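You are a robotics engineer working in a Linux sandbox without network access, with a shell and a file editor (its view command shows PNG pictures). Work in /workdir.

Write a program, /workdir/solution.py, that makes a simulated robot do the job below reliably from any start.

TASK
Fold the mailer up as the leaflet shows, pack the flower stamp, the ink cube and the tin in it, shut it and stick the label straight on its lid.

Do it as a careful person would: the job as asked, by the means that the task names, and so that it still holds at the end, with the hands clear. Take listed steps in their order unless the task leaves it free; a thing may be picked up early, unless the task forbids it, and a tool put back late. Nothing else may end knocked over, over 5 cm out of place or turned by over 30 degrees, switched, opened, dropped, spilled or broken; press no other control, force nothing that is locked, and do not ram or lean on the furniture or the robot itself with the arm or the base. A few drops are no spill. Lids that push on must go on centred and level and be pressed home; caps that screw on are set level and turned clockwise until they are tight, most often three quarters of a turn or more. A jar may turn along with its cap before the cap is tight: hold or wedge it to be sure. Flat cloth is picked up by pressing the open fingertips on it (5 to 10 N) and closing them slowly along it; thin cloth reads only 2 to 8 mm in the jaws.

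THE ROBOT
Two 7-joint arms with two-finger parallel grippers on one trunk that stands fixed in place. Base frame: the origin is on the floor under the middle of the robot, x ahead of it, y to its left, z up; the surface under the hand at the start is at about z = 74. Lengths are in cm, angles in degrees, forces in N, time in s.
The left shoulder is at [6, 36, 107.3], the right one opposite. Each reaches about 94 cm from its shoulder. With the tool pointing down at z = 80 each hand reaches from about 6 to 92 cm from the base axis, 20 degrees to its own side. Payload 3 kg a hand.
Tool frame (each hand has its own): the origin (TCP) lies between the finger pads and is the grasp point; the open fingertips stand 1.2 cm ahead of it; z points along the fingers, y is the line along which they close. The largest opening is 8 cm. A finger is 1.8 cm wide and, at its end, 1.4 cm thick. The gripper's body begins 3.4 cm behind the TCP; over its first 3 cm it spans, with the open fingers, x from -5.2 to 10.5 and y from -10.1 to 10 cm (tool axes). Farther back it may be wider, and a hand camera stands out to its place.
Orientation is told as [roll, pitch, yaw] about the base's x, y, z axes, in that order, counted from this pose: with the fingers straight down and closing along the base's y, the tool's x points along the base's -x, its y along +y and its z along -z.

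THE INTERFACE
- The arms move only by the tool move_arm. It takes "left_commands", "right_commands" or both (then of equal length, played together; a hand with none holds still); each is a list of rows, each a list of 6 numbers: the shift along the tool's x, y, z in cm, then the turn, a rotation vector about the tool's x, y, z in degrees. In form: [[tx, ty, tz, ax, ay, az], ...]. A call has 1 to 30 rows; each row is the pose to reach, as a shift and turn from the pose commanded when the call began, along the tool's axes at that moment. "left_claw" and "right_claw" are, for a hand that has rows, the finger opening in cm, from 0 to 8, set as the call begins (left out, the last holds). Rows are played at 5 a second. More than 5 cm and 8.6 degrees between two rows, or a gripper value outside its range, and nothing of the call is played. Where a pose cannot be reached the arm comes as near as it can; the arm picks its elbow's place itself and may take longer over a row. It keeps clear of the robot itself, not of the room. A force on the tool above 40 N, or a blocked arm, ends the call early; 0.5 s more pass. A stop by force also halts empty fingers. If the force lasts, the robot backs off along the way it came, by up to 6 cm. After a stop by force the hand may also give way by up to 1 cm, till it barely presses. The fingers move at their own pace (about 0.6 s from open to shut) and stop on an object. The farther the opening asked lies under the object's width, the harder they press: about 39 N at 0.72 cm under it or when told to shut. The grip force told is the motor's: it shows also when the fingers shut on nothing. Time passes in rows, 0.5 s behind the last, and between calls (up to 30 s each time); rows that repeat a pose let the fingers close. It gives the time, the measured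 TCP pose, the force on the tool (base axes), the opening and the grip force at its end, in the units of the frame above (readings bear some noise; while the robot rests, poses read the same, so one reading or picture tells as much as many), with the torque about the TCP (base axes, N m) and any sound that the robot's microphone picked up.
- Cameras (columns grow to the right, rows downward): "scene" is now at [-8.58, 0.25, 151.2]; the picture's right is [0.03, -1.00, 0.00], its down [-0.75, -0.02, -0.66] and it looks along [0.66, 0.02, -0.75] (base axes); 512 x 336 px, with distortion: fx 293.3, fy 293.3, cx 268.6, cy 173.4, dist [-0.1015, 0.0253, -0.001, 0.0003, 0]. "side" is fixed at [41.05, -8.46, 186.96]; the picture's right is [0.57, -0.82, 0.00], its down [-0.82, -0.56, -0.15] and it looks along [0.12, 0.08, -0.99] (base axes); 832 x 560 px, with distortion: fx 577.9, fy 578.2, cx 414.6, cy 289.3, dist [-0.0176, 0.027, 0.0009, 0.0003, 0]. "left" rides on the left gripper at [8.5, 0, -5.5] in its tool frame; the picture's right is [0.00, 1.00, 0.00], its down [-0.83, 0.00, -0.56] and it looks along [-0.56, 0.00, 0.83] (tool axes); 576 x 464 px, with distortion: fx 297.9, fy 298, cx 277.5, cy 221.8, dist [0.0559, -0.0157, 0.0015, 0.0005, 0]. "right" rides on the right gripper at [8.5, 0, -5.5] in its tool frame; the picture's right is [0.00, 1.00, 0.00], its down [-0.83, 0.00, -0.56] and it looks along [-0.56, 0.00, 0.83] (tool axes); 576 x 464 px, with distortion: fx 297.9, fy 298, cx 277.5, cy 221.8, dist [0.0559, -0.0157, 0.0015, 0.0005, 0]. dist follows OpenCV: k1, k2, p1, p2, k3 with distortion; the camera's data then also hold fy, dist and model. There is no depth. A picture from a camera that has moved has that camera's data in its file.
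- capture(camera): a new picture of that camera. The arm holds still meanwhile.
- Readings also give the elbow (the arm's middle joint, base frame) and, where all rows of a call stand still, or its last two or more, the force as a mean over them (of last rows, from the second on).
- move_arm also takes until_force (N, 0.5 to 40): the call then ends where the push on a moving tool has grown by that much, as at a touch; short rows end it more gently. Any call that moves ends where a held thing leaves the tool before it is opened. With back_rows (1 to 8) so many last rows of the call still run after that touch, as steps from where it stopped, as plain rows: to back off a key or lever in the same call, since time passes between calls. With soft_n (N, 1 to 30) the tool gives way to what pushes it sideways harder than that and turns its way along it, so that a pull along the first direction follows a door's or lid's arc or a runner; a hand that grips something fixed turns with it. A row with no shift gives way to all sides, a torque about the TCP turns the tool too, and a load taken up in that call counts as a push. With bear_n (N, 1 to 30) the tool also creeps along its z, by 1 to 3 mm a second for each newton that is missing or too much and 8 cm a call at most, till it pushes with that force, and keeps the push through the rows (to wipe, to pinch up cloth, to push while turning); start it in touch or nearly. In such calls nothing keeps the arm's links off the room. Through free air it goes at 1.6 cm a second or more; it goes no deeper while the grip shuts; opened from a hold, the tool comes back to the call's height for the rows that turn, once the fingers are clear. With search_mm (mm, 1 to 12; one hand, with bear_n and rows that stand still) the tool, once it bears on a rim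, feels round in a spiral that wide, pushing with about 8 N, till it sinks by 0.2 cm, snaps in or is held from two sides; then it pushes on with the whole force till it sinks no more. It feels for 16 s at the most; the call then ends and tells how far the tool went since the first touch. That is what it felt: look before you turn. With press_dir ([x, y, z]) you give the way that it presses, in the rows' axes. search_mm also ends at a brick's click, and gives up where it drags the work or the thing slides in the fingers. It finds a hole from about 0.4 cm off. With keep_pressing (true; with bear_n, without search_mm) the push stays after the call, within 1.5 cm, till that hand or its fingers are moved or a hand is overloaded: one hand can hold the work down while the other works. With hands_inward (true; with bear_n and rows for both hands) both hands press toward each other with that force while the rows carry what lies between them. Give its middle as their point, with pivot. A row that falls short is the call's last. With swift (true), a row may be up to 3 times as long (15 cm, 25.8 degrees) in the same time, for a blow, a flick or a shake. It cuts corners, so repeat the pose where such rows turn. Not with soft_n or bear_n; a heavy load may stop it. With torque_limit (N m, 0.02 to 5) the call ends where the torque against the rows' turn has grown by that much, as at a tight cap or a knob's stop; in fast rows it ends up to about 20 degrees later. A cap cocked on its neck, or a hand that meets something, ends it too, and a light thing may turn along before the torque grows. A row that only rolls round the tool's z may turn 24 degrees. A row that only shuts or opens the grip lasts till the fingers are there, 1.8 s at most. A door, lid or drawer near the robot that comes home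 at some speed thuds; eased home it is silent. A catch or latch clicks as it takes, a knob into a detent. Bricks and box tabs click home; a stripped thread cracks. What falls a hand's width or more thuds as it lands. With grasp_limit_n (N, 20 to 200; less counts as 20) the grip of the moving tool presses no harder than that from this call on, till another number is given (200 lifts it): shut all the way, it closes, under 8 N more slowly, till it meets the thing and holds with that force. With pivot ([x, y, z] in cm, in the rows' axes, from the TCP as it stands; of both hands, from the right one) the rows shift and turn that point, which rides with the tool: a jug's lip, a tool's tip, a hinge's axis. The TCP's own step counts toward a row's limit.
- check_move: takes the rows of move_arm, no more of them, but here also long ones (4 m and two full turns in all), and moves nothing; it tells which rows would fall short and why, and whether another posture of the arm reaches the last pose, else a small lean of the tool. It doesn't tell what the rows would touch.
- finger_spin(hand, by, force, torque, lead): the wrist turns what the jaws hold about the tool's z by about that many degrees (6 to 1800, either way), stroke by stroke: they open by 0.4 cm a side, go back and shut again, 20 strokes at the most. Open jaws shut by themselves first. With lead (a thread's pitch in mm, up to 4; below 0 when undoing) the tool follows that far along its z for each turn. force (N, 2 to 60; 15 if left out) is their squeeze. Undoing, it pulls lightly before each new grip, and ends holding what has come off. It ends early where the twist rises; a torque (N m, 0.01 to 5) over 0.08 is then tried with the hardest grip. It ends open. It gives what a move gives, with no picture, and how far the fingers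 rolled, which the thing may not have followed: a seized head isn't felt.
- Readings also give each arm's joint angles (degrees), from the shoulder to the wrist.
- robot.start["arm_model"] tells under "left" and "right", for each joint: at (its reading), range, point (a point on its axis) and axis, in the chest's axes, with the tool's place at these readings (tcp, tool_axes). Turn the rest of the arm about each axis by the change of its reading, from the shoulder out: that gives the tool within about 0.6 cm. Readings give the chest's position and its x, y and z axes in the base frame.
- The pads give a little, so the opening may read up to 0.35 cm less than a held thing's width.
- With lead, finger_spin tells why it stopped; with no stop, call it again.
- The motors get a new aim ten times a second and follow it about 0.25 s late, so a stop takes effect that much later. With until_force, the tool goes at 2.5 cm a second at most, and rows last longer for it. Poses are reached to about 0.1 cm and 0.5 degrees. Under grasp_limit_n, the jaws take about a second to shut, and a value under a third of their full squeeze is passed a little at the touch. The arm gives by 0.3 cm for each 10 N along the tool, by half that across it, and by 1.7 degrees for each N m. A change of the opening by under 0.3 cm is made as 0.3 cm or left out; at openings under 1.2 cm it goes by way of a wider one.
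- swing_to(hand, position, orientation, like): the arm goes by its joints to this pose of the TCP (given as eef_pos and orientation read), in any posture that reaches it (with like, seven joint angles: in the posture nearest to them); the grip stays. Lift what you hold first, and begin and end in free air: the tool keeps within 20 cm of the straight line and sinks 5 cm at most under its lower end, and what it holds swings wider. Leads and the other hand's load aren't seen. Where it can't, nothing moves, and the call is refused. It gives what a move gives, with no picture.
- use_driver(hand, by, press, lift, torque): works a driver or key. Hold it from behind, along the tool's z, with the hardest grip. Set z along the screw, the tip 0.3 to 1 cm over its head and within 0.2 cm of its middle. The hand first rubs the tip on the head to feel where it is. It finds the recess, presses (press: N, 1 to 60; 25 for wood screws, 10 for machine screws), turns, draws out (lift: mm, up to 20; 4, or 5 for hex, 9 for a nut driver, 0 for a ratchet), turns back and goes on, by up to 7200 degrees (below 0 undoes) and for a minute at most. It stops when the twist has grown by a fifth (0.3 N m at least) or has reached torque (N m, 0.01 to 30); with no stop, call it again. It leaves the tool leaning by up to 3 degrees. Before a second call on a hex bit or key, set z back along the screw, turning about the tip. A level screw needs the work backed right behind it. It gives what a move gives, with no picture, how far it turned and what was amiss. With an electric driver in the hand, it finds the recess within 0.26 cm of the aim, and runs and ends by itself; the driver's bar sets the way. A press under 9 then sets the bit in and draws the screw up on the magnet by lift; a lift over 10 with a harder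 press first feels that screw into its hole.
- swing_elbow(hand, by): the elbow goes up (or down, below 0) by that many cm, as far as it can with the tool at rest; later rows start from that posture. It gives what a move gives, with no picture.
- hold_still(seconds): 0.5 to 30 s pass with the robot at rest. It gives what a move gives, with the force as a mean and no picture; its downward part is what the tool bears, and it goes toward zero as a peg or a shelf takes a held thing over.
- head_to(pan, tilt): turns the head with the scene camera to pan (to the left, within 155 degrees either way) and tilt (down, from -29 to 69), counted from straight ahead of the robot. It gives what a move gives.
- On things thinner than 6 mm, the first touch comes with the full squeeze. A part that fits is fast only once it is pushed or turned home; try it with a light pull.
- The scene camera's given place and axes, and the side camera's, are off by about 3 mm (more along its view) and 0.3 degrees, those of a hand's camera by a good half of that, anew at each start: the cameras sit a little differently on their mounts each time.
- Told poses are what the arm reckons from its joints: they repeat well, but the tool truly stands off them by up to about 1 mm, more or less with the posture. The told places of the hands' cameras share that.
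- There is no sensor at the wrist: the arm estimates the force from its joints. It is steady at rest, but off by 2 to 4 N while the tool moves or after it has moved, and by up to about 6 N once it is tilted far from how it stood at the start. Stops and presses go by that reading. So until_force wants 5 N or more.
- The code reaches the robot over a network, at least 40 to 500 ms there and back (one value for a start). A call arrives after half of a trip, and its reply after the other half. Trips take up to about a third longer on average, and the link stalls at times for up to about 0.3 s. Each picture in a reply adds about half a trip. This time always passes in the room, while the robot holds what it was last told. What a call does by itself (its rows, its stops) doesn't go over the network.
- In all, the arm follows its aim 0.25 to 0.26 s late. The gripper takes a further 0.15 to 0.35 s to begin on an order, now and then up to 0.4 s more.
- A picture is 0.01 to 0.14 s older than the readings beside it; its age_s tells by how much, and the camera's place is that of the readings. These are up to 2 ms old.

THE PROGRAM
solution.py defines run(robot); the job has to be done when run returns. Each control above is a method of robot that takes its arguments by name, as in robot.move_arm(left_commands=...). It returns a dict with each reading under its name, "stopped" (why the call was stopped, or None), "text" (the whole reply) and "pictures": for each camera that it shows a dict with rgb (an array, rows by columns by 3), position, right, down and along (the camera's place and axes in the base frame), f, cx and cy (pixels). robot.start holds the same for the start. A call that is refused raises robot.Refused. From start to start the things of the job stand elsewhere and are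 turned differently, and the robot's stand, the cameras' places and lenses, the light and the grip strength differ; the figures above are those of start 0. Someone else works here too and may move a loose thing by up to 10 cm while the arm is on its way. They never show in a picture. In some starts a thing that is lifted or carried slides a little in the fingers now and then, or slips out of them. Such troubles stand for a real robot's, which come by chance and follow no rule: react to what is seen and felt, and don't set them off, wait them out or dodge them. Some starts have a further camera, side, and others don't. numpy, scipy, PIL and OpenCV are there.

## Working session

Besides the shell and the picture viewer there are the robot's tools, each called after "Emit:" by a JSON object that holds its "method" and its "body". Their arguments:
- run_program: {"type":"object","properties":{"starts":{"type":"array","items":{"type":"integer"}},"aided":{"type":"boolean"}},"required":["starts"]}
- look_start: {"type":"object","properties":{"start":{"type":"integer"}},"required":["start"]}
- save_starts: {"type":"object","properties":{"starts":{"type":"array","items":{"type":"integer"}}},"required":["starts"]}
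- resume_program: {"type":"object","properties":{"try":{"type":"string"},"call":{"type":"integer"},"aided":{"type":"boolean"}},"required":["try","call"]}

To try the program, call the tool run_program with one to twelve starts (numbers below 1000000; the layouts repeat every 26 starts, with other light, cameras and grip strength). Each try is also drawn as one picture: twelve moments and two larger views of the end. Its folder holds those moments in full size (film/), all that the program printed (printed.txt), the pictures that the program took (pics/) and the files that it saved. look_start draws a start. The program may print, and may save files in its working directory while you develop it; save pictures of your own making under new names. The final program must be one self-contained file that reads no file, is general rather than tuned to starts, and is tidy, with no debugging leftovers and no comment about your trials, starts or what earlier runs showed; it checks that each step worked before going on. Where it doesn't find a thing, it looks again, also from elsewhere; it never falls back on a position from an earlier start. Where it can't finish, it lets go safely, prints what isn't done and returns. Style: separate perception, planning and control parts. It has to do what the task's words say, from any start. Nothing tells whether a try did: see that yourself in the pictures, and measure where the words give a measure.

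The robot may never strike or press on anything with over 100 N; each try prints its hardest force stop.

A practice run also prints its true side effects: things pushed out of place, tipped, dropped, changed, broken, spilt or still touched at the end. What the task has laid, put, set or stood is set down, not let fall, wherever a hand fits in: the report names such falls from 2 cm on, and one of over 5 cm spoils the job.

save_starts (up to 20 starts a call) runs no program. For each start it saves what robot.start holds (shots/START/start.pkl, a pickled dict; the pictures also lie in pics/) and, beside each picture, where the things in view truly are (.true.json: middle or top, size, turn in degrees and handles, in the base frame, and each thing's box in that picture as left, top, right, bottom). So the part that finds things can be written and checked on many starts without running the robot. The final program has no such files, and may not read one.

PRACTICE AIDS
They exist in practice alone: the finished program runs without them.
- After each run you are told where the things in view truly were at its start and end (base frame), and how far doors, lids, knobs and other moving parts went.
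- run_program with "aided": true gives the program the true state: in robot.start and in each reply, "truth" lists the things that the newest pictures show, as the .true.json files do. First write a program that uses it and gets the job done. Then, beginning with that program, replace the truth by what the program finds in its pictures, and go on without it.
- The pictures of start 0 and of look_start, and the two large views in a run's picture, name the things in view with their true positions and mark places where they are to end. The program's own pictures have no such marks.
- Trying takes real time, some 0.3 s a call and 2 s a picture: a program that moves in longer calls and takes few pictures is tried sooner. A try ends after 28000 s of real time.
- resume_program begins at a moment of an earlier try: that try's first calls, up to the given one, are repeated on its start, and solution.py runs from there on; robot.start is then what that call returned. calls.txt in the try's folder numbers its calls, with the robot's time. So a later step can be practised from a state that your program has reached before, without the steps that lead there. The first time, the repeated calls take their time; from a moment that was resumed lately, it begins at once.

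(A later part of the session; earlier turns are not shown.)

```bash
cd /workdir && cat src/c_ctrl.py src/d_truth.py src/z_run.py
```

```text
# ---------------------------------------------------------------------------
# Control
# ---------------------------------------------------------------------------

TIP = 1.2                   # from the TCP to the fingertips
PALM = 3.4                  # from the TCP back to the gripper's body
FINGER = 0.9                # half a finger's width
THICK = 1.4                 # a finger's thickness at its end


def standing(pose, opening, height):
    """The pose, raised or lowered till the lowest corner of its fingertips is at that height."""
    corners = [(x, y, TIP) for x in (-FINGER, FINGER) for y in (-opening / 2 - THICK, opening / 2 + THICK)]
    return pose.shifted((height - (pose @ corners)[:, 2].min()) * Z)


class Arms:
    """Both arms, moved through poses given in the base frame."""

    def __init__(self, robot):
        self.robot = robot
        self.reading = robot.start
        self.calls = 0  #DEV
        self.clicks = 0
        self.aim = {hand: self.pose(hand) for hand in OUTWARD}

    def pose(self, hand):
        R = Rotation.from_euler('xyz', self.reading[f'{hand}_orientation'], degrees=True).as_matrix()
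        return Pose(self.reading[f'{hand}_eef_pos'], R @ TOOL_DOWN)

    def opening(self, hand):
        return self.reading[f'{hand}_gripper_width']

    def force(self, hand):
        return np.array(self.reading[f'{hand}_wrist_force'])

    def move(self, ways, claws=None, step=4.5, swing=8.0, loaded=False, **options):
        """Plays hand -> list of poses, the n-th poses of both hands reached together. Returns whether
        it ended at a touch that was asked for or, `loaded`, where the load left the hand."""
        count = max(len(way) for way in ways.values())
        rows, now = [], dict(self.aim)
        for k in range(count):
            goal = {hand: way[min(k, len(way) - 1)] for hand, way in ways.items()}
            n = max(rows_needed(now[hand], goal[hand], hand, step, swing) for hand in goal)
            rows += [{hand: between(now[hand], goal[hand], (i + 1) / n, hand) for hand in goal} for i in range(n)]
            now.update(goal)
        for first in range(0, len(rows), 30):
            if self._play(rows[first:first + 30], claws or {}, loaded, options):
                return True
        return False

    def _play(self, rows, claws, loaded, options):
        call = dict(options)
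        for hand in rows[0]:
            shifts = [self.aim[hand].inverse() @ row[hand] for row in rows]
            call[f'{hand}_commands'] = [[*map(float, s.p), *map(float, Rotation.from_matrix(s.R).as_rotvec(degrees=True))]
                                        for s in shifts]
            if hand in claws:
                call[f'{hand}_claw'] = float(claws[hand])
        self.reading = self.robot.move_arm(**call)
        self.calls += 1  #DEV
        text, stopped = self.reading['text'], self.reading['stopped']
        extra = [l for l in text.split('\n') if not l.startswith(('t:', 'left_', 'right_', 'chest', 'head pan', 'left joints allow', 'right joints allow', 'stops so far', 'hardest press')) and 'as was asked' not in l]  #DEV
        extra += [l for l in text.split('\n') if l not in extra and any(w in l.lower() for w in ('click', 'sound', 'hear', 'thud'))]  #DEV
        if extra: print('   >>', self.reading['t'], [e[:170] for e in extra])  #DEV
        self.clicks += sum(line.count('click') for line in text.splitlines() if line.startswith('heard'))
        short = 'out of reach' in text
        for hand in rows[0]:
            self.aim[hand] = self.pose(hand) if stopped or short or 'bear_n' in options else rows[-1][hand]
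        if stopped and 'left the tool' in text:
            if loaded:
                return True
            done = int(re.search(r'stopped in row (\d+)', text).group(1)) - 1
            return self._play(rows[min(done, len(rows) - 1):], claws, loaded, options)
        if short or (stopped and 'until_force' not in options):
            raise Trouble('a move was cut short')
        return bool(stopped)

    def go(self, hand, *poses, claw=None, **options):
        return self.move({hand: list(poses)}, None if claw is None else {hand: claw}, **options)

    def shift(self, hand, v, **options):
        return self.go(hand, self.aim[hand].shifted(v), **options)

    def grip(self, hand, opening, **options):
        self.go(hand, self.aim[hand], claw=opening, **options)

    def swing(self, hand, pose, like):
        """Goes to a pose in free air, in the posture nearest to these joint angles. Returns whether it could."""
        angles = Rotation.from_matrix(pose.R @ TOOL_DOWN).as_euler('xyz', degrees=True)
        try:
            self.reading = self.robot.swing_to(hand=hand, position=pose.p.tolist(), orientation=angles.tolist(),
                                               like=[float(angle) for angle in like])
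        except self.robot.Refused as e:
            print('   refused', str(e)[:300])  #DEV
            return False
        self.calls += 1  #DEV
        print('   swung', self.reading['t'], self.reading['stopped'], self.reading[hand + '_joint angles'])  #DEV
        self.aim[hand] = self.pose(hand)
        return not self.reading['stopped']

    def picture(self, camera):
        reply = self.robot.capture(camera=camera)
        self.calls += 1; self.shot = reply  #DEV
        return reply['pictures'][camera]

    def wait(self, seconds):
        self.reading = self.robot.hold_still(seconds=seconds)
        self.calls += 1  #DEV

    def touch_down(self, hand):
        """From a centimetre over a surface, lowers the hand ever more slowly. Returns whether it touched."""
        drops = [0.3, 0.5, 0.65, *np.arange(0.75, 1.4, 0.04)]
        return self.go(hand, *[self.aim[hand].shifted(-drop * Z) for drop in drops], until_force=5)

    def bear(self, hand, force, rows, **options):
        """Pushes straight down with that force for so many rows."""
        down = [float(v) for v in self.aim[hand].R.T @ -Z]
        self.go(hand, *[self.aim[hand]] * rows, bear_n=force, press_dir=down, **options)

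    def press_down(self, hand, force):
        """Lowers the fingertips onto what lies a centimetre under them and leaves them pressing."""
        if not self.touch_down(hand):
            raise Trouble(f'the {hand} hand felt nothing under it')
        self.bear(hand, force, 3, keep_pressing=True)

    def lift_off(self, hand):
        """Ends a press. Under load the arm stood off its aim, so the aim is read anew in free air."""
        self.shift(hand, 3 * Z)
        self.aim[hand] = self.pose(hand)


NAMES = {'front wall': 'front', 'back wall': 'back', 'lid': 'lid', 'tuck flap': 'tuck'}
for _h in ('left', 'right'):
    for _a, _b in (('outer wall', 'outer'), ('wall top', 'top'), ('inner wall', 'inner'), ('front ear', 'front ear'), ('back ear', 'back ear'), ('lid wing', 'wing')): NAMES[f'{_h} {_a}'] = f'{_h} {_b}'
def things(r):
    t = r.get('truth') or []
    if isinstance(t, dict): t = t['things']
    return {x['name']: x for x in t}
def short(n): return {'front': 'F', 'back': 'B'}.get(n) or (n if ' ' not in n else n[0].upper() + ''.join(w[0] for w in n.split()[1:]))
class Dev:
    seen = {}
    def mock(self): return type(self.arms.robot).__name__ in ('Mock', 'Rec')
    def true_box(self):
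        m = self.arms.robot.T['mailer'] if self.mock() else things(self.arms.reading)['mailer']
        return flat_pose(*m['centre'][:2], 74, m['yaw'])
    def true_item(self, name):
        if not self.mock():
            for t in (things(self.arms.robot.start), things(self.arms.reading)): self.known = {**getattr(self, 'known', {}), **t}
        t = self.arms.robot.T[name] if self.mock() else self.known[name]
        return flat_pose(*t['centre'][:2], t['centre'][2] if name == 'label' else t.get('foot_top_z', (0, 74.9))[1], t['yaw'])
    def true_angles(self):
        for n, t in things(self.arms.reading).items():
            if n[7:] in NAMES: self.seen[NAMES[n[7:]]] = t['now']
        return self.seen
    def trace(self, tag, hand=None):
        if self.mock(): self.arms.robot.tag = tag; return
        r = self.arms.reading; T = things(r); m = T.get('mailer'); self.true_angles()
        guess = ''
        for n, k, sg in (('front wall', 'front ear', -1), ('back wall', 'back ear', 1)):
            for h in ('right', 'left'):
                e = T.get(f'mailer {h} {k}')
                if m and e and 'mailer ' + n not in T and abs(e['now']) < 4:
                    q = flat_pose(*m['centre'], m['yaw']).inverse() @ e['centre']; guess += f" {n[0]}~{np.degrees(np.arctan2(q[2], sg * q[1] - DEPTH)):.0f}"; break
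        if getattr(self, 'items', 0): guess = ' '.join(f"{n[:3]}{(self.box.inverse() @ T[n]['centre']).round(1)}/{T[n]['tilt']}/{wrapped(T[n]['yaw'] - self.box.yaw):.0f}" for n in ('tin', 'ink cube', 'flower stamp', 'label') if n in T and n in self.items); m = None; T = {}
        print(f"{r['t']:.0f} {tag}:{guess}", m and f"({m['centre'][0]},{m['centre'][1]},{m['centre'][2] - 74:.1f} {m['yaw']:.0f} {m['tilt']})", ' '.join(f"{short(v)}={T['mailer ' + k]['now']:.0f}" for k, v in NAMES.items() if 'mailer ' + k in T and abs(T['mailer ' + k]['now']) > 1.5),
              *([] if hand is None else [f"| {hand[0]} p={(self.box.inverse() @ self.arms.pose(hand)).p} F={(self.box.R.T @ self.arms.force(hand)).round(1)} w={self.arms.opening(hand)}" + (f" H={self.arms.force(OTHER[hand])[2]:.0f}" if abs(self.arms.force(OTHER[hand])[2]) > 4 else '') + f" q={np.array(r[hand + '_joint angles']).astype(int)}"]))
    shots = 0
    def keep(self, cam):
        r = self.arms.shot; self.shots += 1
        pickle.dump(dict(pic=r['pictures'][cam], truth=r.get('truth'), box=self.box and (self.box.p, self.box.R), angles=dict(self.angles), true_angles=dict(self.seen), correction=(self.correction.p, self.correction.R)), open(f'v{self.shots:02d}_{cam}.pkl', 'wb'))
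    def pretend(self):
        self.box = self.true_box(); self.label = self.true_item('label'); self.board = self.true_item('project board')
        self.room = Room(*find_table_span(View(self.arms.robot.start['pictures']['scene'])), self.board, self.label) if 'scene' in self.arms.robot.start.get('pictures', {}) else None
    def compare(self, free=()):
        T = things(self.arms.shot)
        if 'mailer' not in T: return print('   look', self.shots, self.box.p[:2], f'{self.box.yaw:.1f}', {short(n): round(self.angles[n]) for n in free})
        m = T['mailer']; true = flat_pose(*m['centre'][:2], 74, m['yaw']); e = true.inverse() @ self.box
        for n, t in T.items():
            if n[7:] in NAMES: self.seen[NAMES[n[7:]]] = t['now']
        print('   look', self.shots, 'err', e.p[:2], f'{e.yaw:.1f}', ' '.join(f"{short(n)}={self.angles[n]:.0f}/{self.seen.get(n, -99):.0f}" for n in free))
        if np.linalg.norm(e.p) > 0.45 or abs(e.yaw) > 2: self.box = true; print('   TRUTH USED')
    def compare_item(self, name, item):
        t = things(self.arms.shot).get(name)
        print('   see', self.shots, name, item and (t and ((item.p[:2] - t['centre'][:2]), round(wrapped(item.yaw - t['yaw'], 0, 90), 1)) or item.p), '' if item else t)
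    def snap(self, cam, name):
        if self.mock(): return
        self.arms.picture(cam); self.keep(cam); print('   snap', self.shots, name)
    def xdrag(self):
        arms = self.arms; self.pretend()
        arms.move({hand: [tool((55, 40 * sign, 110), sign * Y)] for hand, sign in OUTWARD.items()})
        for claw, force, mode, step in ((8, 5, 'pos', 0.5), (8, 5, 'bear', 0.5), (0, 8, 'pos', 0.5), (0, 8, 'bear', 0.5), (8, 9, 'pos', 1.5), (4, 7, 'bear', 1.5)):
            self.box = self.true_box(); print('##', claw, force, mode, step)
            press = tool(self.box @ (2, 0, CARD + 1), -Y, at=(0, 0, TIP))
            arms.go('right', press.shifted(4 * Z), press, claw=claw)
            arms.touch_down('right'); z0 = arms.aim['right']; arms.bear('right', force, 5); self.trace('on', 'right')
            if mode == 'pos': arms.aim['right'] = arms.aim['right']
            for d in (X, Y, -X, -Y):
                try:
                    arms.shift('right', 3 * d, step=step, **({} if mode == 'pos' else dict(bear_n=force)))
                except Trouble: pass
                self.trace(f'd {d[:2]}', 'right')
            arms.lift_off('right')


def run(robot):
    job = Job(robot)
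    try:
        stages = STAGES[None]
        m = robot.T['mailer'] if job.mock() else things(robot.start).get('mailer')
        for n, c in CENTRES.items():
            if m and np.hypot(*np.subtract(m['centre'][:2], c[:2])) < 0.3 and abs(m['yaw'] - c[2]) < 2: stages = STAGES.get(n, stages)
        for stage in stages:
            job.mock() or print('==', stage, 'call', job.arms.calls)
            exec(stage[1:], globals(), dict(job=job)) if stage[0] == '!' else eval('job.' + stage + ('' if stage.endswith(')') else '()'))
    except Exception:
        print([l.strip()[20:] if 'line' in l else l for l in traceback.format_exc().split('\n') if 'line' in l or 'Error' in l or 'Trouble' in l], [np.int32(job.arms.reading[k + "_joint angles"]).tolist() for k in ("left", "right")])
    job.mock() or print('== end call', job.arms.calls)
```

```bash
cd /workdir && sed -n 1,380p src/e_job.py
```

```text
# ---------------------------------------------------------------------------
# Planning: the steps of the job, in the blank's frame
# ---------------------------------------------------------------------------

SIDE = {'left': -1.0, 'right': 1.0}         # along the blank's x, as it lies for the work
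EAR_OPENING = 6.0
Item = namedtuple('Item', 'width height period place')     # period: degrees between two grips that are alike
ITEMS = {'tin': Item(4.4, 1.7, 10, (0.0, 1.45)), 'ink cube': Item(3.4, 1.8, 90, (-3.1, -2.6)),
         'flower stamp': Item(5.0, 1.8, 180, (2.2, -2.6))}
SHOULDER = {'left': vec(6, 36), 'right': vec(6, -36)}
LABEL_LEAN = 52                             # as flat as the table lets the hand lie
LABEL_X = 2.0                               # the leaflet shows the label this far right of the lid's middle
PEEL_BAR = -1.7                             # where the label leaves the feeder, from the label's middle
EDGE_PUSH = 11.0                            # with this push a panel's edge clings to the fingertip
CREASE_TIME = 6.0                           # a fold sets while it is held


def ear_push(hand, wall, angle):
    """A finger behind an ear that is folded by `angle`. At the back the hand leans past the lid's wing.
    The finger first slides toward the crease: else it tips the wall over till the ear's edge jams on the flap."""
    s, name = SIDE[hand], f'{hand} {wall} ear'

    def along(*values):
        return np.interp(angle, [-16, 0, 25, 50, 70, 95, 125, 150], values)

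    if wall == 'back':
        skew, radius = along(93, 93, 86, 74, 62, 52, 38, 20), along(5.1, 5.1, 4.7, 4.3, 4.2, 4.2, 4.4, 4.6)
        outward, ahead = along(28, 28, 31, 33, 34, 34, 29, 14), along(-5, 1, 3, 0, -2, -3, -6, -10)
    else:
        skew, radius = along(-38, -36, -30, -24, -18, -12, -10, -10), along(4.4, 4.4, 3.8, 3.5, 3.8, 4.3, 4.6, 4.7)
        outward, ahead = along(6, 6, 8, 10, 10, 12, 14, 15), along(-6, -6, -6, -4, -2, 0, 2, 4)
    panel = panel_poses({wall: along(84, 84, 84, 84, 84, 84, 82, 79), name: angle})[name]
    point = panel @ vec(s * (EAR_X + radius), (1 if wall == 'back' else -1) * (DEPTH + 2.4), 0)
    pose = tool((*point[:2], 2.4), turn(Z, s * skew) @ -Y, (s * outward, ahead), at=(0, -s * EAR_OPENING / 2, TIP))
    inward = unit(panel.R[:, 2] * (1, 1, 0))
    return pose.shifted(-FINGER * abs(inward @ pose.R[:, 0]) * inward)


def looking(target, camera, height, slant):
    """A pose that high over the target from which the hand camera sees it at that slant."""
    return tool(target + ((height + 5.5) * np.tan(np.radians(slant)) - 8.5) * unit(camera) + height * Z, camera)


class Job(Dev):
    def __init__(self, robot):
        self.arms = Arms(robot)
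        self.correction = Pose()                # of the scene camera's pose
        self.room = self.board = self.label = None
        self.box, self.angles = None, {}        # the mailer's pose and folds

    def go(self, hand, *poses, **options):
        return self.arms.go(hand, *[self.box @ pose for pose in poses], **options)

    def both(self, ways, claws=None, **options):
        return self.arms.move({hand: [self.box @ pose for pose in way] for hand, way in ways.items()}, claws, **options)

    def here(self, hand):
        return self.box.inverse() @ self.arms.aim[hand]

    def aside(self, hand, like):
        """A pose in free air on the hand's own side of the blank, turned as `like` is."""
        camera = turn(Z, lean_and_yaw(self.box.R @ like.R, hand)[1]) @ -X
        place = vec(np.clip(self.box.p[0], 48, 56), self.box.p[1] + 29 * OUTWARD[hand], self.box.p[2] + 22)
        return self.box.inverse() @ tool(place, camera)

    def view(self, camera):
        picture = self.arms.picture(camera)
        self.keep(camera)  #DEV
        return View(picture, self.correction if camera == 'scene' else Pose())

    def look(self, *free):
        """Reads the mailer's pose, and these folds, anew."""
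        if self.mock(): return  #DEV
        self.box, self.angles = fit_mailer([self.view('scene')], self.box, self.angles, free)
        self.compare(free)  #DEV

    def survey(self):
        """Finds everything on the table, and sets the scene camera right by what the hand cameras see."""
        arms = self.arms
        arms.move({hand: [tool((55, 40 * sign, 110), sign * Y)] for hand, sign in OUTWARD.items()})
        if self.mock(): return self.pretend()  #DEV
        picture = arms.picture('scene')
        self.keep('scene')  #DEV
        scene = View(picture)
        blank = find_flat_blank(scene)
        if blank is None:
            raise Trouble('the blank was not found')
        blank, _ = fit_mailer([scene], blank, {})
        arms.move({hand: [looking(blank @ (0, 4, 0), sign * Y, 28, 38)] for hand, sign in OUTWARD.items()})
        self.box, _ = fit_mailer([self.view(hand) for hand in OUTWARD], blank, {})
        self.compare()  #DEV
        self.correction = fit_camera(self.view('scene'), self.box)
        print('correction', self.correction.p, Rotation.from_matrix(self.correction.R).as_rotvec(degrees=True))  #DEV
        scene = View(picture, self.correction)
        self.board, self.label = find_board(scene), find_label(scene)
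        if self.board is None or self.label is None:
            raise Trouble('the board or the label was not found')
        self.room = Room(*find_table_span(scene), self.board, self.label)

    def clear_board(self):
        """Slides the board aside a little where it lies on the blank or leaves too little room."""
        arms, shift = self.arms, self.room.make_room(self.box)
        if not shift.any():
            return
        spot = max(self.board @ [(0, y, 1) for y in (-4.2, 4.2)], key=lambda spot: np.linalg.norm(spot[:2] - SHOULDER['left']))
        on_board = tool(spot, max((sign * self.board.R[:, 1] for sign in (1, -1)), key=lambda v: v @ vec(-0.5, 1, 0)), at=(0, 0, TIP))
        on_blank = self.box @ tool((4, 0, CARD + 1), self.box.R.T @ -Y, at=(0, 0, TIP))
        arms.move({'left': [on_board.shifted(14 * Z), on_board.shifted(2 * Z)],
                   'right': [on_blank.shifted(14 * Z), on_blank]}, {'left': 6, 'right': 5})
        arms.press_down('right', 20)
        if not arms.go('left', on_board, step=0.5, until_force=9):
            arms.touch_down('left')
            arms.bear('left', 9, 4)
            arms.shift('left', shift, step=0.4, bear_n=9)
            self.board = self.board.shifted(shift)
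        self.trace(f'board slid {shift}', 'left')  #DEV
        self.let_go('left')
        self.let_go('right')
        self.look()
        self.board = find_board(self.view('scene')) or self.board if not self.mock() else self.board
        self.room.set_board(self.board)
        if not self.mock(): T = things(self.arms.shot); print('board', self.board.p, self.board.yaw, T.get('project board', {}).get('centre'), T.get('project board', {}).get('yaw'))  #DEV

    def lift_edge(self, hand, on_edge, length, inward, last):
        """Lifts a flat panel by pushing on its edge, as a fingernail would. Then gets behind it and folds it by `last`.
        on_edge(out, height) puts the fingertip that far from the crease and that high over the table."""
        arms = self.arms
        touched = arms.touch_down(hand)       # there is no table beside an edge that overhangs it
        floor = self.here(hand).p[2] - TIP - 0.04 if touched else -0.1
        self.go(hand, *[on_edge(length + 0.8, floor)] * 3)
        idle, out = arms.force(hand), length + 0.3
        while True:
            self.go(hand, *[on_edge(out, floor)] * 3, step=0.08)
            push = (idle - arms.force(hand)) @ self.box.R @ inward
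            if self.mock(): push = (length - out) * 30  #DEV
            else: print(f'   squeeze {length - out:.2f} push {push:.1f}')  #DEV
            if push > EDGE_PUSH:
                break
            out -= 0.25 if push < 6 else 0.15
            if out < length - 1.5:
                raise Trouble("a panel's edge was not felt")
        beyond = length - out - 0.35
        self.trace(f'edge beyond {beyond:.2f} floor {floor:.2f}', hand)  #DEV

        def on_arc(angle, radius, under=0.0):
            a = np.radians(angle)
            return on_edge(radius * np.cos(a) - beyond, floor + radius * np.sin(a) - under)

        way = [on_arc(a, length - np.interp(a, [0, 25, 45, 64], [0.35, 0.5, 0.5, 0.35])) for a in steps(0, 64, 4)]
        self.go(hand, *way[:9])  #DEV
        self.trace('36', hand); way = way[9:]  #DEV
        self.go(hand, *way, *[way[-1]] * 5)
        self.trace('64', hand)  #DEV
        self.go(hand, on_arc(62, length + 1), on_arc(35, length + 1.5), on_arc(15, length + 1.2), on_arc(15, length + 0.7, 0.9), step=1.5)
        self.trace('behind', hand)  #DEV
        self.go(hand, *[on_arc(a, np.interp(a, [70, 100], [length, length - 1.2]), np.interp(a, [15, 25, 70, 100], [0.9, 1.2, 1.2, 0]))
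                        for a in steps(10, last, 7)], step=1.5)

    def lift_front(self):
        """Lifts the front wall off the table by its edge while the other hand holds the base down."""
        arms = self.arms
        worker = 'right' if self.box.R[1, 1] > -0.05 else 'left'
        holder = OTHER[worker]
        outward, ahead, _ = self.box.R.T @ (OUTWARD[worker] * Y)
        x = 5.0 * np.sign(outward) if abs(outward) > 0.5 else -3.0 * np.sign(self.box.R[0, 0])
        hold = standing(tool((x - 4.5 * outward, 3.4, 0), Y, (-14 * outward, 30), at=(FINGER, 0, TIP)), 0, CARD + 1)

        def on_edge(out, height):
            lean = np.interp(out, [1.0, 4.0], [17, 0]) * vec(outward, min(1.3 * ahead, 0))
            pose = tool((x, -DEPTH - out, height), -Y, lean, at=(-FINGER, 0, TIP))
            return pose.shifted(-THICK * abs(np.sin(np.radians(lean[0]))) * Z)

        start = on_edge(FRONT + 0.8, 1.0)
        self.trace('to front')  #DEV
        self.both({worker: [self.aside(worker, start)], holder: [self.aside(holder, hold)]}, {worker: 0, holder: 0})
        self.both({worker: [start.shifted(vec(0, -2, 13)), start], holder: [hold.shifted(12 * Z), hold]})
        arms.press_down(holder, 27)
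        self.lift_edge(worker, on_edge, FRONT, Y, 104)
        arms.wait(3)
        self.trace('front over', worker)  #DEV
        self.go(worker, self.here(worker).shifted(-7 * Y), start.shifted(vec(0, -1, 14)), self.aside(worker, start), step=3)
        self.let_go(holder)
        self.trace('front up')  #DEV
        self.angles['front'] = 57
        self.look('front')

    def front_grip(self, lean):
        """The pose that pinches the front wall and holds it upright."""
        return tool((5.0, -DEPTH, HEIGHT - 1.2), X, (lean, 0))

    def take_front(self, grip):
        """Closes the jaws round the front wall where it leans, which draws the blank under the hand."""
        ahead = -4.0 / np.tan(np.radians(self.angles['front'])) * Y
        over = grip.shifted(ahead)
        self.go('right', self.aside('right', grip), over.backed(9), over.backed(4), claw=6)
        self.go('right', over.backed(-0.3), step=2)
        self.go('right', *[over.backed(-0.3)] * 3, over, over, claw=0)
        self.box = self.box @ Pose(ahead)

    def place_blank(self, crease=True):
        goal, grip, leant = self.room.places()[0], self.front_grip(0), self.front_grip(18)
        self.trace('to pinch')  #DEV
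        self.take_front(grip)
        self.trace('pinched', 'right')  #DEV
        frames = self.room.way(self.box, goal)
        self.arms.go('right', *[frame @ grip.shifted(0.3 * Z) for frame in frames], goal @ grip, step=2.5, swing=6)
        self.box = goal
        self.trace('placed', 'right')  #DEV
        self.go('right', grip, grip, leant, claw=1.3)
        self.go('right', *[leant] * 3, claw=0)
        self.trace('pinched again', 'right')  #DEV
        if not crease: self.go('right', *[grip] * 3, claw=7); self.go('right', grip.backed(9), self.aside('right', grip)); self.angles['front'] = 55; return self.look('front')  #DEV
        self.crease_back(leant)

    def crease_back(self, grip):
        """Carries the base up and over the back wall, which the other hand holds down."""
        arms = self.arms
        press = standing(tool((-9.0, 11.5, 0), Y, (-3, 33), at=(FINGER, 0, TIP)), 0, CARD + 1)
        self.go('left', self.aside('left', press), press.shifted(14 * Z), press, claw=0)
        arms.press_down('left', 12)
        self.trace('pressed')  #DEV

        def carried(base, wall):
            return grip.turned(FRONT_CREASE, X, 90 - wall).turned(BACK_CREASE, X, -base)

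        way = [carried(a, 90 - 0.7 * a) for a in steps(0, 114, 7)]
        self.go('right', *way[:7], step=2.5)
        self.trace('half', 'right')  #DEV
        self.go('right', *way[7:], step=2.5)
        arms.wait(CREASE_TIME)
        self.trace('over', 'right')  #DEV
        self.go('right', *way[-2:-6:-1], step=2.5)
        arms.lift_off('left')
        self.go('left', press.shifted(vec(-2, 2, 3)), press.shifted(vec(-18, 3, 14)), self.aside('left', press))
        self.trace('unpressed')  #DEV
        self.go('right', *way[-6::-1], grip, step=2.5)
        self.trace('down')  #DEV
        self.go('right', *[grip.shifted(-d * Y) for d in (0, 0.3, 0.7, 1.0, 1.0)], claw=7)
        grip = grip.shifted(-Y)
        self.trace('open')  #DEV
        self.go('right', grip.backed(5), grip.backed(5).shifted(vec(3, 0, 5)))
        self.trace('free')  #DEV
        self.go('right', self.aside('right', grip))
        self.box, self.angles = self.box @ Pose(1.5 * Y), {'front': 42, 'back': 51}
        self.look('front', 'back', 'lid')

    def hold_flap(self, hand):
        """Holds the blank by the flat side flap on the hand's side."""
        s = SIDE[hand]
        hold = standing(tool((s * 18.5, -1.0, 0), s * X, (s * 12, 0), at=(FINGER, 0, TIP)), 5.5, CARD + 1)
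        self.go(hand, self.aside(hand, hold), hold.shifted(12 * Z), hold, claw=5.5)
        self.arms.press_down(hand, 27)

    def let_go(self, hand):
        self.arms.lift_off(hand)
        self.go(hand, self.here(hand).shifted(10 * Z), self.aside(hand, self.here(hand)))

    def deep_front(self):
        """Overfolds the front wall so that it springs back to upright. Open jaws keep the hand off the back wall."""
        def push(angle, opening):
            a = np.radians(angle)
            radius, under = np.interp(angle, [70, 100], [FRONT, 5.0]), np.interp(angle, [70, 100], [1.1, 0])
            return tool((4.0, -DEPTH - radius * np.cos(a), radius * np.sin(a) - under + CARD), X, (10, 0),
                        at=(0, -opening / 2 - THICK, TIP))

        start = push(25, 0).shifted(-0.7 * Y)
        self.trace('to deep front')  #DEV
        self.go('right', start.shifted(9 * Z), start, claw=0)
        self.go('right', *[push(a, 0) for a in steps(25, 75, 9)], step=1.5)
        self.go('right', *[push(75, w) for w in (2, 5, 8, 8)], claw=8)
        self.go('right', *[push(a, 8) for a in steps(75, 146, 9)], step=1.5)
        self.arms.wait(CREASE_TIME)
        self.trace('deep front', 'right')  #DEV
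        away = push(100, 8).shifted(-2 * Y)
        self.go('right', *[push(a, 8) for a in steps(146, 100, 12)], away, away.shifted(9 * Z), step=2.5)
        self.trace('front done')  #DEV

    def deep_back(self):
        def push(angle):
            point = on_panel({'back': angle}, 'back', 3.0, DEPTH + 5.3, -CARD / 2)
            return tool(point, Y, (0, np.interp(angle, [86, 148], [48, 5])), at=(-FINGER, 0, TIP))

        def behind_tuck(angle):
            a = np.radians(angle)
            return tool((3.0, DEPTH + 23.4 * np.cos(a), 23.4 * np.sin(a) - 2.6), Y, (0, np.interp(angle, [55, 85], [0, 48])),
                        at=(-FINGER, 0, TIP))

        start = behind_tuck(34).shifted(Y)
        self.trace('to deep back')  #DEV
        self.go('right', self.aside('right', start).shifted(4 * Z), start.shifted(vec(8, -2, 15)), start.shifted(12 * Z), start, claw=0)
        self.go('right', *[behind_tuck(a) for a in steps(34, 85, 6)], step=3)
        self.trace('behind', 'right')  #DEV
        self.go('right', push(84), step=2)
        self.trace('B88', 'right')  #DEV
        self.go('right', *[push(a) for a in steps(88, 120, 8)], step=1.2)
        self.trace('B120', 'right')  #DEV
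        self.go('right', *[push(a) for a in steps(120, 148, 7)], step=1.2)
        self.arms.wait(CREASE_TIME)
        self.trace('deep back', 'right')  #DEV
        self.go('right', *[push(a) for a in steps(148, 88, 10)], push(88).shifted(1.5 * Y), step=1.5)
        self.trace('back done')  #DEV
        self.go('right', behind_tuck(80).shifted(1.5 * Y), behind_tuck(55), behind_tuck(55).shifted(vec(2, 0, 11)),
                behind_tuck(55).shifted(vec(20, -5, 12)), self.aside('right', start))
        self.trace('away')  #DEV

    def crease_ear(self, hand, wall, first):
        self.trace(f'at {wall} ear', hand)  #DEV
        self.go(hand, *[ear_push(hand, wall, a) for a in steps(first, 60, 7)], step=1.5)
        self.trace(f'60 {wall} ear', hand)  #DEV
        self.go(hand, *[ear_push(hand, wall, a) for a in steps(60, 153, 11)], step=1.5)
        self.arms.wait(CREASE_TIME)
        self.trace(f'deep {wall} ear', hand)  #DEV
        self.go(hand, *[ear_push(hand, wall, a) for a in steps(153, 66, 14)], step=1.5)
        self.trace(f'{wall} ear back', hand)  #DEV

    def fold_ears(self, hand):
        s = SIDE[hand]
        start = ear_push(hand, 'back', -16)
        self.go(hand, self.aside(hand, start), start.shifted(vec(s * 4, -1, 11)), start.shifted(vec(s * 3, 0, 4)), claw=EAR_OPENING)
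        self.go(hand, start, step=2)
        self.crease_ear(hand, 'back', -16)
        start = ear_push(hand, 'front', -16)
        self.go(hand, self.here(hand).shifted(vec(s * 2, -1, 5)), self.here(hand).shifted(vec(s * 2, -6, 8)),
                start.shifted(8 * Z), start)
        self.crease_ear(hand, 'front', -16)
        self.go(hand, self.here(hand).shifted(vec(0, -1, 7)))
        self.trace('ears done')  #DEV

    def behind_wing(self, hand, angle):
        s = SIDE[hand]
        point = on_panel({'back': angle}, f'{hand} wing', s * 11.8, 19.5, -CARD / 2)
        return tool(point, s * X, (s * 35, 0), at=(0, -s * 4.0, TIP))

    def push_back_wall(self, hand):
        """Pushes the back wall upright by the lid's wing."""
        s, start = SIDE[hand], self.behind_wing(hand, 62)
        self.go(hand, start.shifted(vec(s * 5, -3, 2)), start.shifted(s * 4 * X), start, claw=8)
        self.go(hand, *[self.behind_wing(hand, a) for a in (80, 93, 93)], step=1.2)

    def leave_back_wall(self, hand):
        self.go(hand, self.behind_wing(hand, 80), self.behind_wing(hand, 80).shifted(SIDE[hand] * 5 * X), step=2)
        self.trace('back righted', hand)  #DEV

    def right_front_wall(self, hand):
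        s = SIDE[hand]

        def behind(ahead, height=4.2):
            return tool((s * 7.0, -DEPTH + ahead, height), -Y, at=(-FINGER, -s * EAR_OPENING / 2, TIP))

        self.go(hand, behind(-3.5, 9), behind(-3.5), claw=EAR_OPENING)
        self.go(hand, behind(0.1), behind(0.1), behind(0.1), behind(-1.5), step=1.2)
        self.go(hand, behind(-1.5, 10))
        self.trace('front righted', hand)  #DEV

    def wall_finger(self, hand, out, height, opening=0.0, lean=0.0, across=THICK):
        """Jaws across a side wall, with the corner of the fingertips that lies `across` inward of the
        inner pad at that distance from the middle and that height."""
        s = SIDE[hand]
        return tool((s * out, -1.0, height), -Y, (s * lean, 0), at=(0, s * (opening / 2 + across), TIP))

    def lift_flap(self, hand):
        """Lifts a side flap's inner wall off the table by its edge and creases it."""
        s, length = SIDE[hand], 6.3

        def on_edge(out, height):
            return self.wall_finger(hand, FLAP_EDGE - length + out, height)

        start = on_edge(length + 0.8, 1.0)
        self.go(hand, start.shifted(12 * Z), start, claw=0)
        self.lift_edge(hand, on_edge, length, -s * X, 128)
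        self.arms.wait(1.5)
        self.trace('over', hand)  #DEV
        over = self.here(hand)
        self.go(hand, over.shifted(s * 3 * X + 0.5 * Z), over.shifted(s * 5 * X + 4.5 * Z), step=2.5)
        self.trace('inner up', hand)  #DEV

    def raise_side(self, hand):
        """Pinches the inner wall and draws the outer wall up by it."""
```

```bash
cd /workdir && sed -n 381,729p src/e_job.py
```

```text
        s = SIDE[hand]

        def inner_wall(outer, total):
            return panel_poses({f'{hand} outer': outer, f'{hand} top': 6, f'{hand} inner': total - outer - 6})[f'{hand} inner']

        grip = tool(inner_wall(4, 90) @ vec(s * (FLAP_EDGE - 1.2), -1.0, CARD / 2), -Y)

        def carried(outer):
            return inner_wall(outer, 90 + 0.2 * (outer - 4)) @ inner_wall(4, 90).inverse() @ grip

        over = grip.shifted(s * 1.2 * X)
        self.go(hand, over.backed(4.5), over.backed(4.5), claw=7)
        self.go(hand, over, step=2)
        self.go(hand, over, grip.shifted(s * 0.4 * X), grip, grip, grip, grip, claw=0, grasp_limit_n=20)
        self.trace('pinched', hand)  #DEV
        self.go(hand, *[carried(a) for a in steps(4, 30, 4)])
        self.trace('30', hand)  #DEV
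        self.go(hand, *[carried(a) for a in steps(30, 60, 6)])
        self.trace('60', hand)  #DEV
        self.go(hand, *[carried(a) for a in steps(60, 88, 6)])
        self.arms.wait(2)
        self.trace('88', hand)  #DEV
        self.go(hand, carried(88), carried(88), carried(88), claw=4.8, grasp_limit_n=200)
        self.trace('opened', hand)  #DEV
        self.go(hand, self.wall_finger(hand, 6.5, 14, 4.8), self.wall_finger(hand, 13.5, 13.5, 4.8, 20), step=2.5)
        self.trace('free', hand)  #DEV

    def roll_side(self, hand):
        """One finger holds the outer wall up, the other folds the inner wall down; then they squeeze both."""
        def behind(out, height, opening, lean):
            return self.wall_finger(hand, out + CARD / 2, height, opening, lean, -opening)

        def raised(angle):
            a = np.radians(angle)
            return behind(WIDTH + 5.3 * np.cos(a), 5.3 * np.sin(a), 5.0, 40)

        self.go(hand, behind(20, 9, 5.0, 40), behind(17, 3.9, 5.0, 40), claw=5.0, step=3)
        self.go(hand, raised(45), step=1)
        self.trace('raised 45', hand)  #DEV
        self.go(hand, *[raised(a) for a in steps(45, 90, 8)])
        self.trace('raised 90', hand)  #DEV
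        self.go(hand, behind(WIDTH, 5.0, 5.0, 0), swing=4)
        self.trace('upright', hand)  #DEV
        self.go(hand, behind(WIDTH, 3.8, 5.0, 0), step=0.4)
        self.trace('down', hand)  #DEV
        for opening, height in ((4.0, 3.2), (3.2, 2.8), (2.4, 2.55), (1.6, 2.4), (0.9, 2.4)):
            self.go(hand, behind(WIDTH, height, opening, 0), claw=opening)
        self.trace('rolled', hand)  #DEV
        self.go(hand, behind(WIDTH, 1.85, 0.9, 0), step=0.1)
        self.latch_side(hand)

    def latch_side(self, hand):
        """With the double wall between the fingers, rocks the hand till the tabs drop into their slots."""
        arms, clicks = self.arms, self.arms.clicks
        arms.bear(hand, 20, 6)
        self.trace('pressed', hand)  #DEV
        for rock in (6, 8, 10):
            arms.bear(hand, 12, 6)
            for degrees, swing in ((rock, 0.4), (-rock, 1.5)):
                pose = self.here(hand)
                self.go(hand, pose.turned(pose @ vec(0, 0, -PALM), Y, -SIDE[hand] * degrees), swing=swing, bear_n=12)
                self.trace(f'rocked {degrees}', hand)  #DEV
            arms.bear(hand, 12, 8, claw=0, grasp_limit_n=20)
            self.trace('squeezed', hand)  #DEV
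            if arms.clicks - clicks >= 2:
                break
            arms.bear(hand, 12, 5, claw=0.9)
        self.go(hand, *[self.here(hand)] * 3, claw=3, grasp_limit_n=200)
        arms.lift_off(hand)
        self.go(hand, self.here(hand).shifted(6 * Z))
        self.trace('released', hand)  #DEV

    def hold_wall(self, hand):
        """Holds the box by pressing on the top of a finished side wall, the hand turned clear of the lid's wing."""
        s = SIDE[hand]
        outward = turn(Z, -s * 15) @ (s * X)
        hold = tool((s * (WIDTH - 0.235), -3.8, SIDE_TOP + 1), outward, 38 * outward[:2], at=(FINGER, 0, TIP))
        self.go(hand, hold.shifted(vec(s * 3, -3, 7)), hold, claw=0)
        self.arms.press_down(hand, 24)
        self.trace('wall held', hand)  #DEV

    def leave_wall(self, hand):
        self.arms.lift_off(hand)
        self.go(hand, self.here(hand).shifted(vec(SIDE[hand] * 4, -3, 5)), self.aside(hand, self.here(hand)))

    def slide_box(self, hand, goal):
        """Draws the box to a new place by its finished side wall."""
        grip = self.wall_finger(hand, WIDTH - 0.235, 4.6, across=0)
        self.go(hand, grip.shifted(5 * Z), grip, claw=4)
        self.go(hand, grip, grip, grip, claw=0)
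        self.trace('wall taken', hand)  #DEV
        self.arms.go(hand, goal @ grip.shifted(0.1 * Z), goal @ grip, step=2, swing=4)
        self.box = goal
        self.go(hand, grip, grip, grip, claw=4)
        self.go(hand, grip.shifted(6 * Z))
        self.trace('slid', hand)  #DEV

    def fold_wing(self, hand):
        """Sweeps a wing of the upright lid inward from the side, far enough to spring back square."""
        s = SIDE[hand]

        def push(angle):
            a = np.radians(angle)
            give = np.interp(angle, [0, 20, 50, 90, 120, 150], [0, 0.8, 0.6, 0, -0.4, -1.0])
            radius = np.interp(angle, [0, 60, 90, 120], [4.3, 4.3, 4.6, 4.3])
            point = vec(s * (WING_X + radius * np.cos(a)), DEPTH - radius * np.sin(a) - give, HEIGHT + 5.5)
            return tool(point, -Y, (s * 75, 0), at=(FINGER * np.interp(angle, [70, 110], [1, -1]), -s * THICK, TIP))

        start = push(-25)
        self.trace('to wing', hand)  #DEV
        self.go(hand, self.aside(hand, start), start.shifted(vec(s * 5, -2, 8)), start.shifted(s * 4 * X), start, claw=0)
        for a0, a1 in ((-25, 20), (20, 50), (50, 90), (90, 120), (120, 155)):  #DEV
            self.go(hand, *[push(a) for a in steps(a0, a1, 8)], step=1.5)
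            self.trace(f'wing {a1}', hand)  #DEV
        self.arms.wait(CREASE_TIME)
        self.go(hand, *[push(a) for a in steps(155, 85, 14)], push(85).shifted(s * 3 * X), step=1.5)
        self.go(hand, push(85).shifted(vec(s * 6, -2, 7)), self.aside(hand, start))
        self.trace('wing done', hand)  #DEV

    def shut_lid(self, hand):
        """Lowers the lid by its tuck flap, folds that over the front wall, lifts its tip inside and presses the lid home."""
        s = SIDE[hand]

        def on_tuck(lid, tuck):
            point = on_panel({'back': 90, 'lid': lid, 'tuck': tuck}, 'tuck', s * 4.5, 23.51 + 4.0, -CARD / 2)
            return tool(point, -Y, at=(FINGER * np.interp(lid + tuck, [80, 100], [1, -1]), 0, TIP))

        def on_lid(lid):
            return tool(on_panel({'back': 90, 'lid': lid}, 'lid', s * 3.0, 22.3, -CARD / 2), -Y, at=(FINGER, 0, TIP))

        def way(*folds):
            return [on_tuck(*fold) for fold in folds]

        start = on_tuck(-18, 0)
        self.trace('to lid', hand)  #DEV
        self.go(hand, self.aside(hand, start), start.shifted(vec(s * 14, -3, 7)), start.shifted(7 * Z), start, claw=0)
        for a0, a1 in ((-18, 25), (25, 45), (45, 90)):  #DEV
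            self.go(hand, *[on_tuck(a, 2) for a in steps(a0, a1, 5)])
            self.trace(f'lid {a1}', hand)  #DEV
        self.go(hand, *way((90, 10), (90, 25), (89, 41), (88, 57), (86, 72)), step=0.6)
        self.arms.wait(3)
        self.trace('tuck 72', hand)  #DEV
        self.go(hand, *way((75, 84), (63, 96), (55, 105), (50, 120)), step=0.7)
        self.trace('tuck up', hand)  #DEV
        self.go(hand, *way((52, 123), (60, 116), (67, 109)), step=0.7)
        self.trace('tuck in', hand)  #DEV
        inside = on_tuck(67, 109)
        self.go(hand, inside.shifted(-2 * Y), inside.shifted(vec(0, -2, 8)), on_lid(67).shifted(3 * Z), step=2)
        self.trace('let go', hand)  #DEV
        self.go(hand, *[on_lid(a) for a in steps(62, 86, 3)])
        self.arms.bear(hand, 15, 10)
        self.trace('pressed', hand)  #DEV
        self.arms.lift_off(hand)
        self.arms.wait(5)
        self.trace('shut', hand)  #DEV

    def top_at(self, place, name):
        """The point over that place where the thing's top is, standing on the board or on the table."""
        on_board = np.all(abs((self.board.inverse() @ vec(*place[:2], 0))[:2]) < np.divide(BOARD_SIZE, 2))
        return vec(*place[:2], (BOARD_TOP if on_board else TABLE) + ITEMS[name].height)

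    def see_item(self, name, near, reach):
        if self.mock(): return self.true_item(name)  #DEV
        view = self.view('left')
        item = find_item(view, name, self.top_at(near, name), reach)
        item = item and find_item(view, name, self.top_at(item.p, name), 6)
        self.compare_item(name, item)  #DEV
        return item

    def locate(self, name):
        """Looks for a thing from over the board, then from other places round it."""
        for shift in ((0, 0), (0, -12), (-10, 6), (8, -6), (0, 12)):
            near = self.board.p + vec(*shift, 0)
            self.arms.go('left', looking(near, vec(-0.6, 0.8, 0), 24, 26))
            item = self.see_item(name, near, 24)
            if item:
                return item
        raise Trouble(f'the {name} was not found')

    def take(self, name):
        """Takes a thing by its top. Returns whether the jaws have it."""
        arms, width = self.arms, ITEMS[name].width
        item, clear = self.locate(name), 12
        for _ in range(4):
            cameras = [turn(Z, item.yaw + 90 + a) @ X for a in range(0, 360, ITEMS[name].period)]
            grip = tool(item.p - 1.2 * Z, max(cameras, key=lambda camera: camera @ vec(-0.8, 0.6, 0)), at=(0, 0, TIP))
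            arms.go('left', grip.shifted(clear * Z), grip.shifted(5 * Z), grip.shifted(3 * Z), claw=min(width + 2.6, 8))
            self.trace('hover', 'left')  #DEV
            seen, item = item, self.see_item(name, item.p, 13)
            if item is None or np.linalg.norm(item.p - seen.p) < 0.8:
                break
            clear = 6
            arms.shift('left', 3 * Z)
        if item is not None:
            grip = grip.shifted(item.p - seen.p)
            if not arms.go('left', grip.shifted(2.2 * Z), grip, step=0.5, until_force=9):
                arms.go('left', *[grip] * 3, claw=0)
                self.trace('gripped', 'left')  #DEV
                if abs(arms.opening('left') - width) < 0.5:
                    return True
                arms.go('left', *[grip] * 3, claw=8)
        arms.shift('left', 10 * Z)
        return False

    def set_in(self, name):
        """Sets the thing in the jaws into the box, as low as the walls let the hand come. Returns whether it got there."""
        arms, place = self.arms, ITEMS[name].place
        low = tool((*place, 1.95), -Y, (0, -9 if place[1] > 0 else 0), at=(0, 0, TIP))
        over = low.shifted(vec(0, -0.8, 6.5))
        taken = self.here('left')
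        self.go('left', taken.shifted((over.p[2] - taken.p[2]) * Z), over, low.shifted(2 * Z), step=3, loaded=True)
        self.trace('low+2', 'left')  #DEV
        if abs(arms.opening('left') - ITEMS[name].width) > 0.7:
            arms.shift('left', 10 * Z)
            return False
        self.go('left', low, step=0.5, until_force=6)
        self.trace('lowered', 'left')  #DEV
        self.go('left', *[self.here('left')] * 4, claw=arms.opening('left') + 1.0)
        self.trace('opened', 'left')  #DEV
        self.go('left', low.shifted(3 * Z), step=1)
        self.trace('up 3', 'left'); self.view('left') if not self.mock() else 0  #DEV
        self.go('left', over.shifted(2 * Z), step=3)
        return True

    def pack(self, name):
        self.trace('to ' + name)  #DEV
        for _ in range(5):
            if self.take(name) and self.set_in(name):
                return
        raise Trouble(f'the {name} could not be packed')

    def see_label(self):
        """Looks at the label from close by."""
        self.arms.go('right', looking(self.label.p, vec(-0.5, -1, 0), 14, 15))
        if self.mock(): return self.true_item('label')  #DEV
        label = find_label(self.view('right'), self.label)
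        self.compare_item('label', label)  #DEV
        if label is None:
            raise Trouble('the label was not found')
        return label

    def take_label(self, label):
        """Pinches the label's free end from the front and peels it off the feeder. Returns the hand that has it."""
        arms, out = self.arms, -label.R[:, 1]
        wrist = label.p + 19 * out
        hand = 'left' if np.linalg.norm(wrist[:2] - SHOULDER['left']) < 79.5 else 'right'

        def pinch(along, height):
            return label @ tool((0, along, height), -X, (0, -LABEL_LEAN), at=(0, 0, TIP))

        def peeled(length):
            return pinch(PEEL_BAR + length - (0.9 + length) * np.cos(np.radians(55)), (0.9 + length) * np.sin(np.radians(55)))

        flipped = wrapped(heading(SHOULDER['right'] - label.p[:2]) - heading(out)) < 3
        like = {'left': (60, 55, -4, 75, -65, 35, 15), 'right': (20, 22, -20, 138, 140, 28, -60) if flipped else (5, 20, 0, 140, -135, 30, -110)}[hand]
        if hand == 'left':
            arms.go('right', tool((50, -62, 108), -X))
        grip = pinch(-2.6, 0.2)
        arms.grip(hand, 2.6)
        if not arms.swing(hand, grip.shifted(2 * out + 14 * Z), like):
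            raise Trouble('the label is out of reach')
        self.items = ['label']  #DEV
        self.trace('swung', hand)  #DEV
        arms.go(hand, grip.shifted(3 * out + 2 * Z), grip.shifted(2.5 * out), step=2.5)
        self.snap(hand, 'lab0')  #DEV
        arms.go(hand, grip, step=0.8)
        self.trace('at label', hand); self.snap(hand, 'lab1')  #DEV
        arms.go(hand, *[grip] * 4, claw=0)
        self.trace('pinched', hand); self.snap(hand, 'lab2')  #DEV
        arms.go(hand, *[peeled(length) for length in steps(0, 3, 0.4)])
        self.trace('half peeled', hand); self.snap(hand, 'lab3')  #DEV
        arms.go(hand, *[peeled(length) for length in steps(3, 6.4, 0.4)])
        arms.shift(hand, 8 * Z, step=2)
        self.trace('peeled', hand); self.snap(hand, 'lab4'); self.snap('scene', 'lab5')  #DEV
        return hand

    def stick_label(self, hand, top=HEIGHT + 0.2, lean=LABEL_LEAN):
        """Lays the label on the lid from its far end on; the other hand pins it while the first lets go."""
        arms, other, free = self.arms, OTHER[hand], 6.7
        s, low = SIDE[other], THICK * np.sin(np.radians(lean)) + 0.25

        def held(height):
            reach = np.sqrt(free ** 2 - (1.08 * height) ** 2)
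            return tool((LABEL_X, 4.0 - reach, top + height), -X, (0, -lean), at=(0, 0, TIP))

        def pressing(x, y):
            return standing(tool((LABEL_X + x, y, 0), Y, (s * 8, 20), at=(FINGER, 0, TIP)), 0, top + 1)

        like = {'left': (64, 20, -9, 135, -100, 33, 58), 'right': (47, 19, 3, 138, -105, 35, -123)}[hand]
        if lean < 30: like = (10, 10, 0, 130, 0, 40, 80 * OUTWARD[hand] + 10 * 0)  #DEV
        if not arms.swing(hand, self.box @ held(6).shifted(8 * Z), like):
            raise Trouble('the lid is out of reach')
        self.go(hand, held(6).shifted(Z), step=2)
        self.trace('over lid', hand); self.snap(hand, 'lab6')  #DEV
        self.go(hand, *[held(height) for height in steps(6, 3.5, 0.3)])
        self.trace('3.5', hand); self.snap(hand, 'lab7')  #DEV
        self.go(hand, *[held(height) for height in steps(3.5, low, 0.3)])
        self.trace('laid', hand); self.snap(hand, 'lab8')  #DEV
        pin = pressing(0, 2.0)
        self.go(other, self.aside(other, pin), pin.shifted(vec(s * 12, 3, 6)), pin, claw=0)
        arms.press_down(other, 8)
        self.trace('pinned', other)  #DEV
        self.go(hand, *[held(low).shifted(0.45 * Z)] * 3, claw=1.2)
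        self.trace('opened', hand); self.snap(hand, 'lab9')  #DEV
        self.go(hand, held(low).shifted(vec(0, -3.5, 0.45)), step=0.4)
        self.trace('drawn', hand); self.snap(hand, 'lab10')  #DEV
        self.go(hand, held(low).shifted(vec(0, -5, 4)), held(low).shifted(vec(0, -5, 4) + vec(-s * 22, 6, 10)))
        arms.bear(other, 7, 2)
        self.go(other, *[self.here(other).shifted(-d * Y) for d in steps(0, 5.5, 0.5)], bear_n=7)
        self.trace('wiped', other)  #DEV
        arms.lift_off(other)
        self.go(other, self.here(other).shifted(8 * Z))
        self.trace('stuck', other); self.snap(other, 'lab11'); self.snap('scene', 'lab12')  #DEV

    def put_label(self, **options):  #DEV
        self.arms.move({hand: [self.box @ self.aside(hand, self.here(hand))] for hand in OUTWARD})  #DEV
        self.stick_label(self.take_label(self.see_label()), **options)  #DEV

    def first_half(self):  #DEV
        self.hold_flap('left'); self.deep_front(); self.deep_back(); self.let_go('left')  #DEV
        self.angles.update(front=85, back=85); self.look('front', 'back', 'lid')  #DEV

    def side(self, hand):  #DEV
        self.lift_flap(hand); self.raise_side(hand); self.roll_side(hand)  #DEV
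        self.angles.update({f'{hand} {name}': 90 for name in ('outer', 'top', 'inner')})  #DEV

    def left_half(self):  #DEV
        self.hold_flap('right'); self.fold_ears('left'); self.push_back_wall('left'); self.leave_back_wall('left'); self.right_front_wall('left')  #DEV
        self.angles.update({'left front ear': 90, 'left back ear': 90}); self.look('front', 'back', 'lid', 'left front ear', 'left back ear'); self.side('left'); self.let_go('right'); self.look('front', 'back', 'lid')  #DEV

    def move_over(self):  #DEV
        self.slide_box('left', self.room.places()[1]); self.look('front', 'back', 'lid'); self.hold_wall('left')  #DEV

    def right_half(self):  #DEV
        self.fold_ears('right'); self.angles.update({'right front ear': 90, 'right back ear': 90}); self.look('front', 'back', 'lid', 'right front ear', 'right back ear')  #DEV
        self.side('right'); self.go('right', self.here('right').shifted(vec(8, -3, 4)), self.aside('right', self.here('right'))); self.leave_wall('left'); self.look('lid')  #DEV

    def pack_all(self):  #DEV
        self.items = list(ITEMS)  #DEV
        for name in ITEMS: self.pack(name)  #DEV
        self.items = 0; self.go('left', self.aside('left', self.here('left'))); self.look('lid')  #DEV

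    def wings(self):  #DEV
        self.hold_wall('left'); self.fold_wing('right'); self.leave_wall('left'); self.angles['right wing'] = 85; self.look('lid', 'right wing'); self.hold_wall('right'); self.fold_wing('left')  #DEV
        self.angles['left wing'] = 85; self.look('lid', 'left wing', 'right wing')  #DEV

    def lid(self):  #DEV
        self.shut_lid('left'); self.leave_wall('right'); self.go('left', self.here('left').shifted(6 * Z), self.aside('left', self.here('left')))  #DEV
        self.angles.update(lid=90, tuck=92); self.look('lid')  #DEV
```

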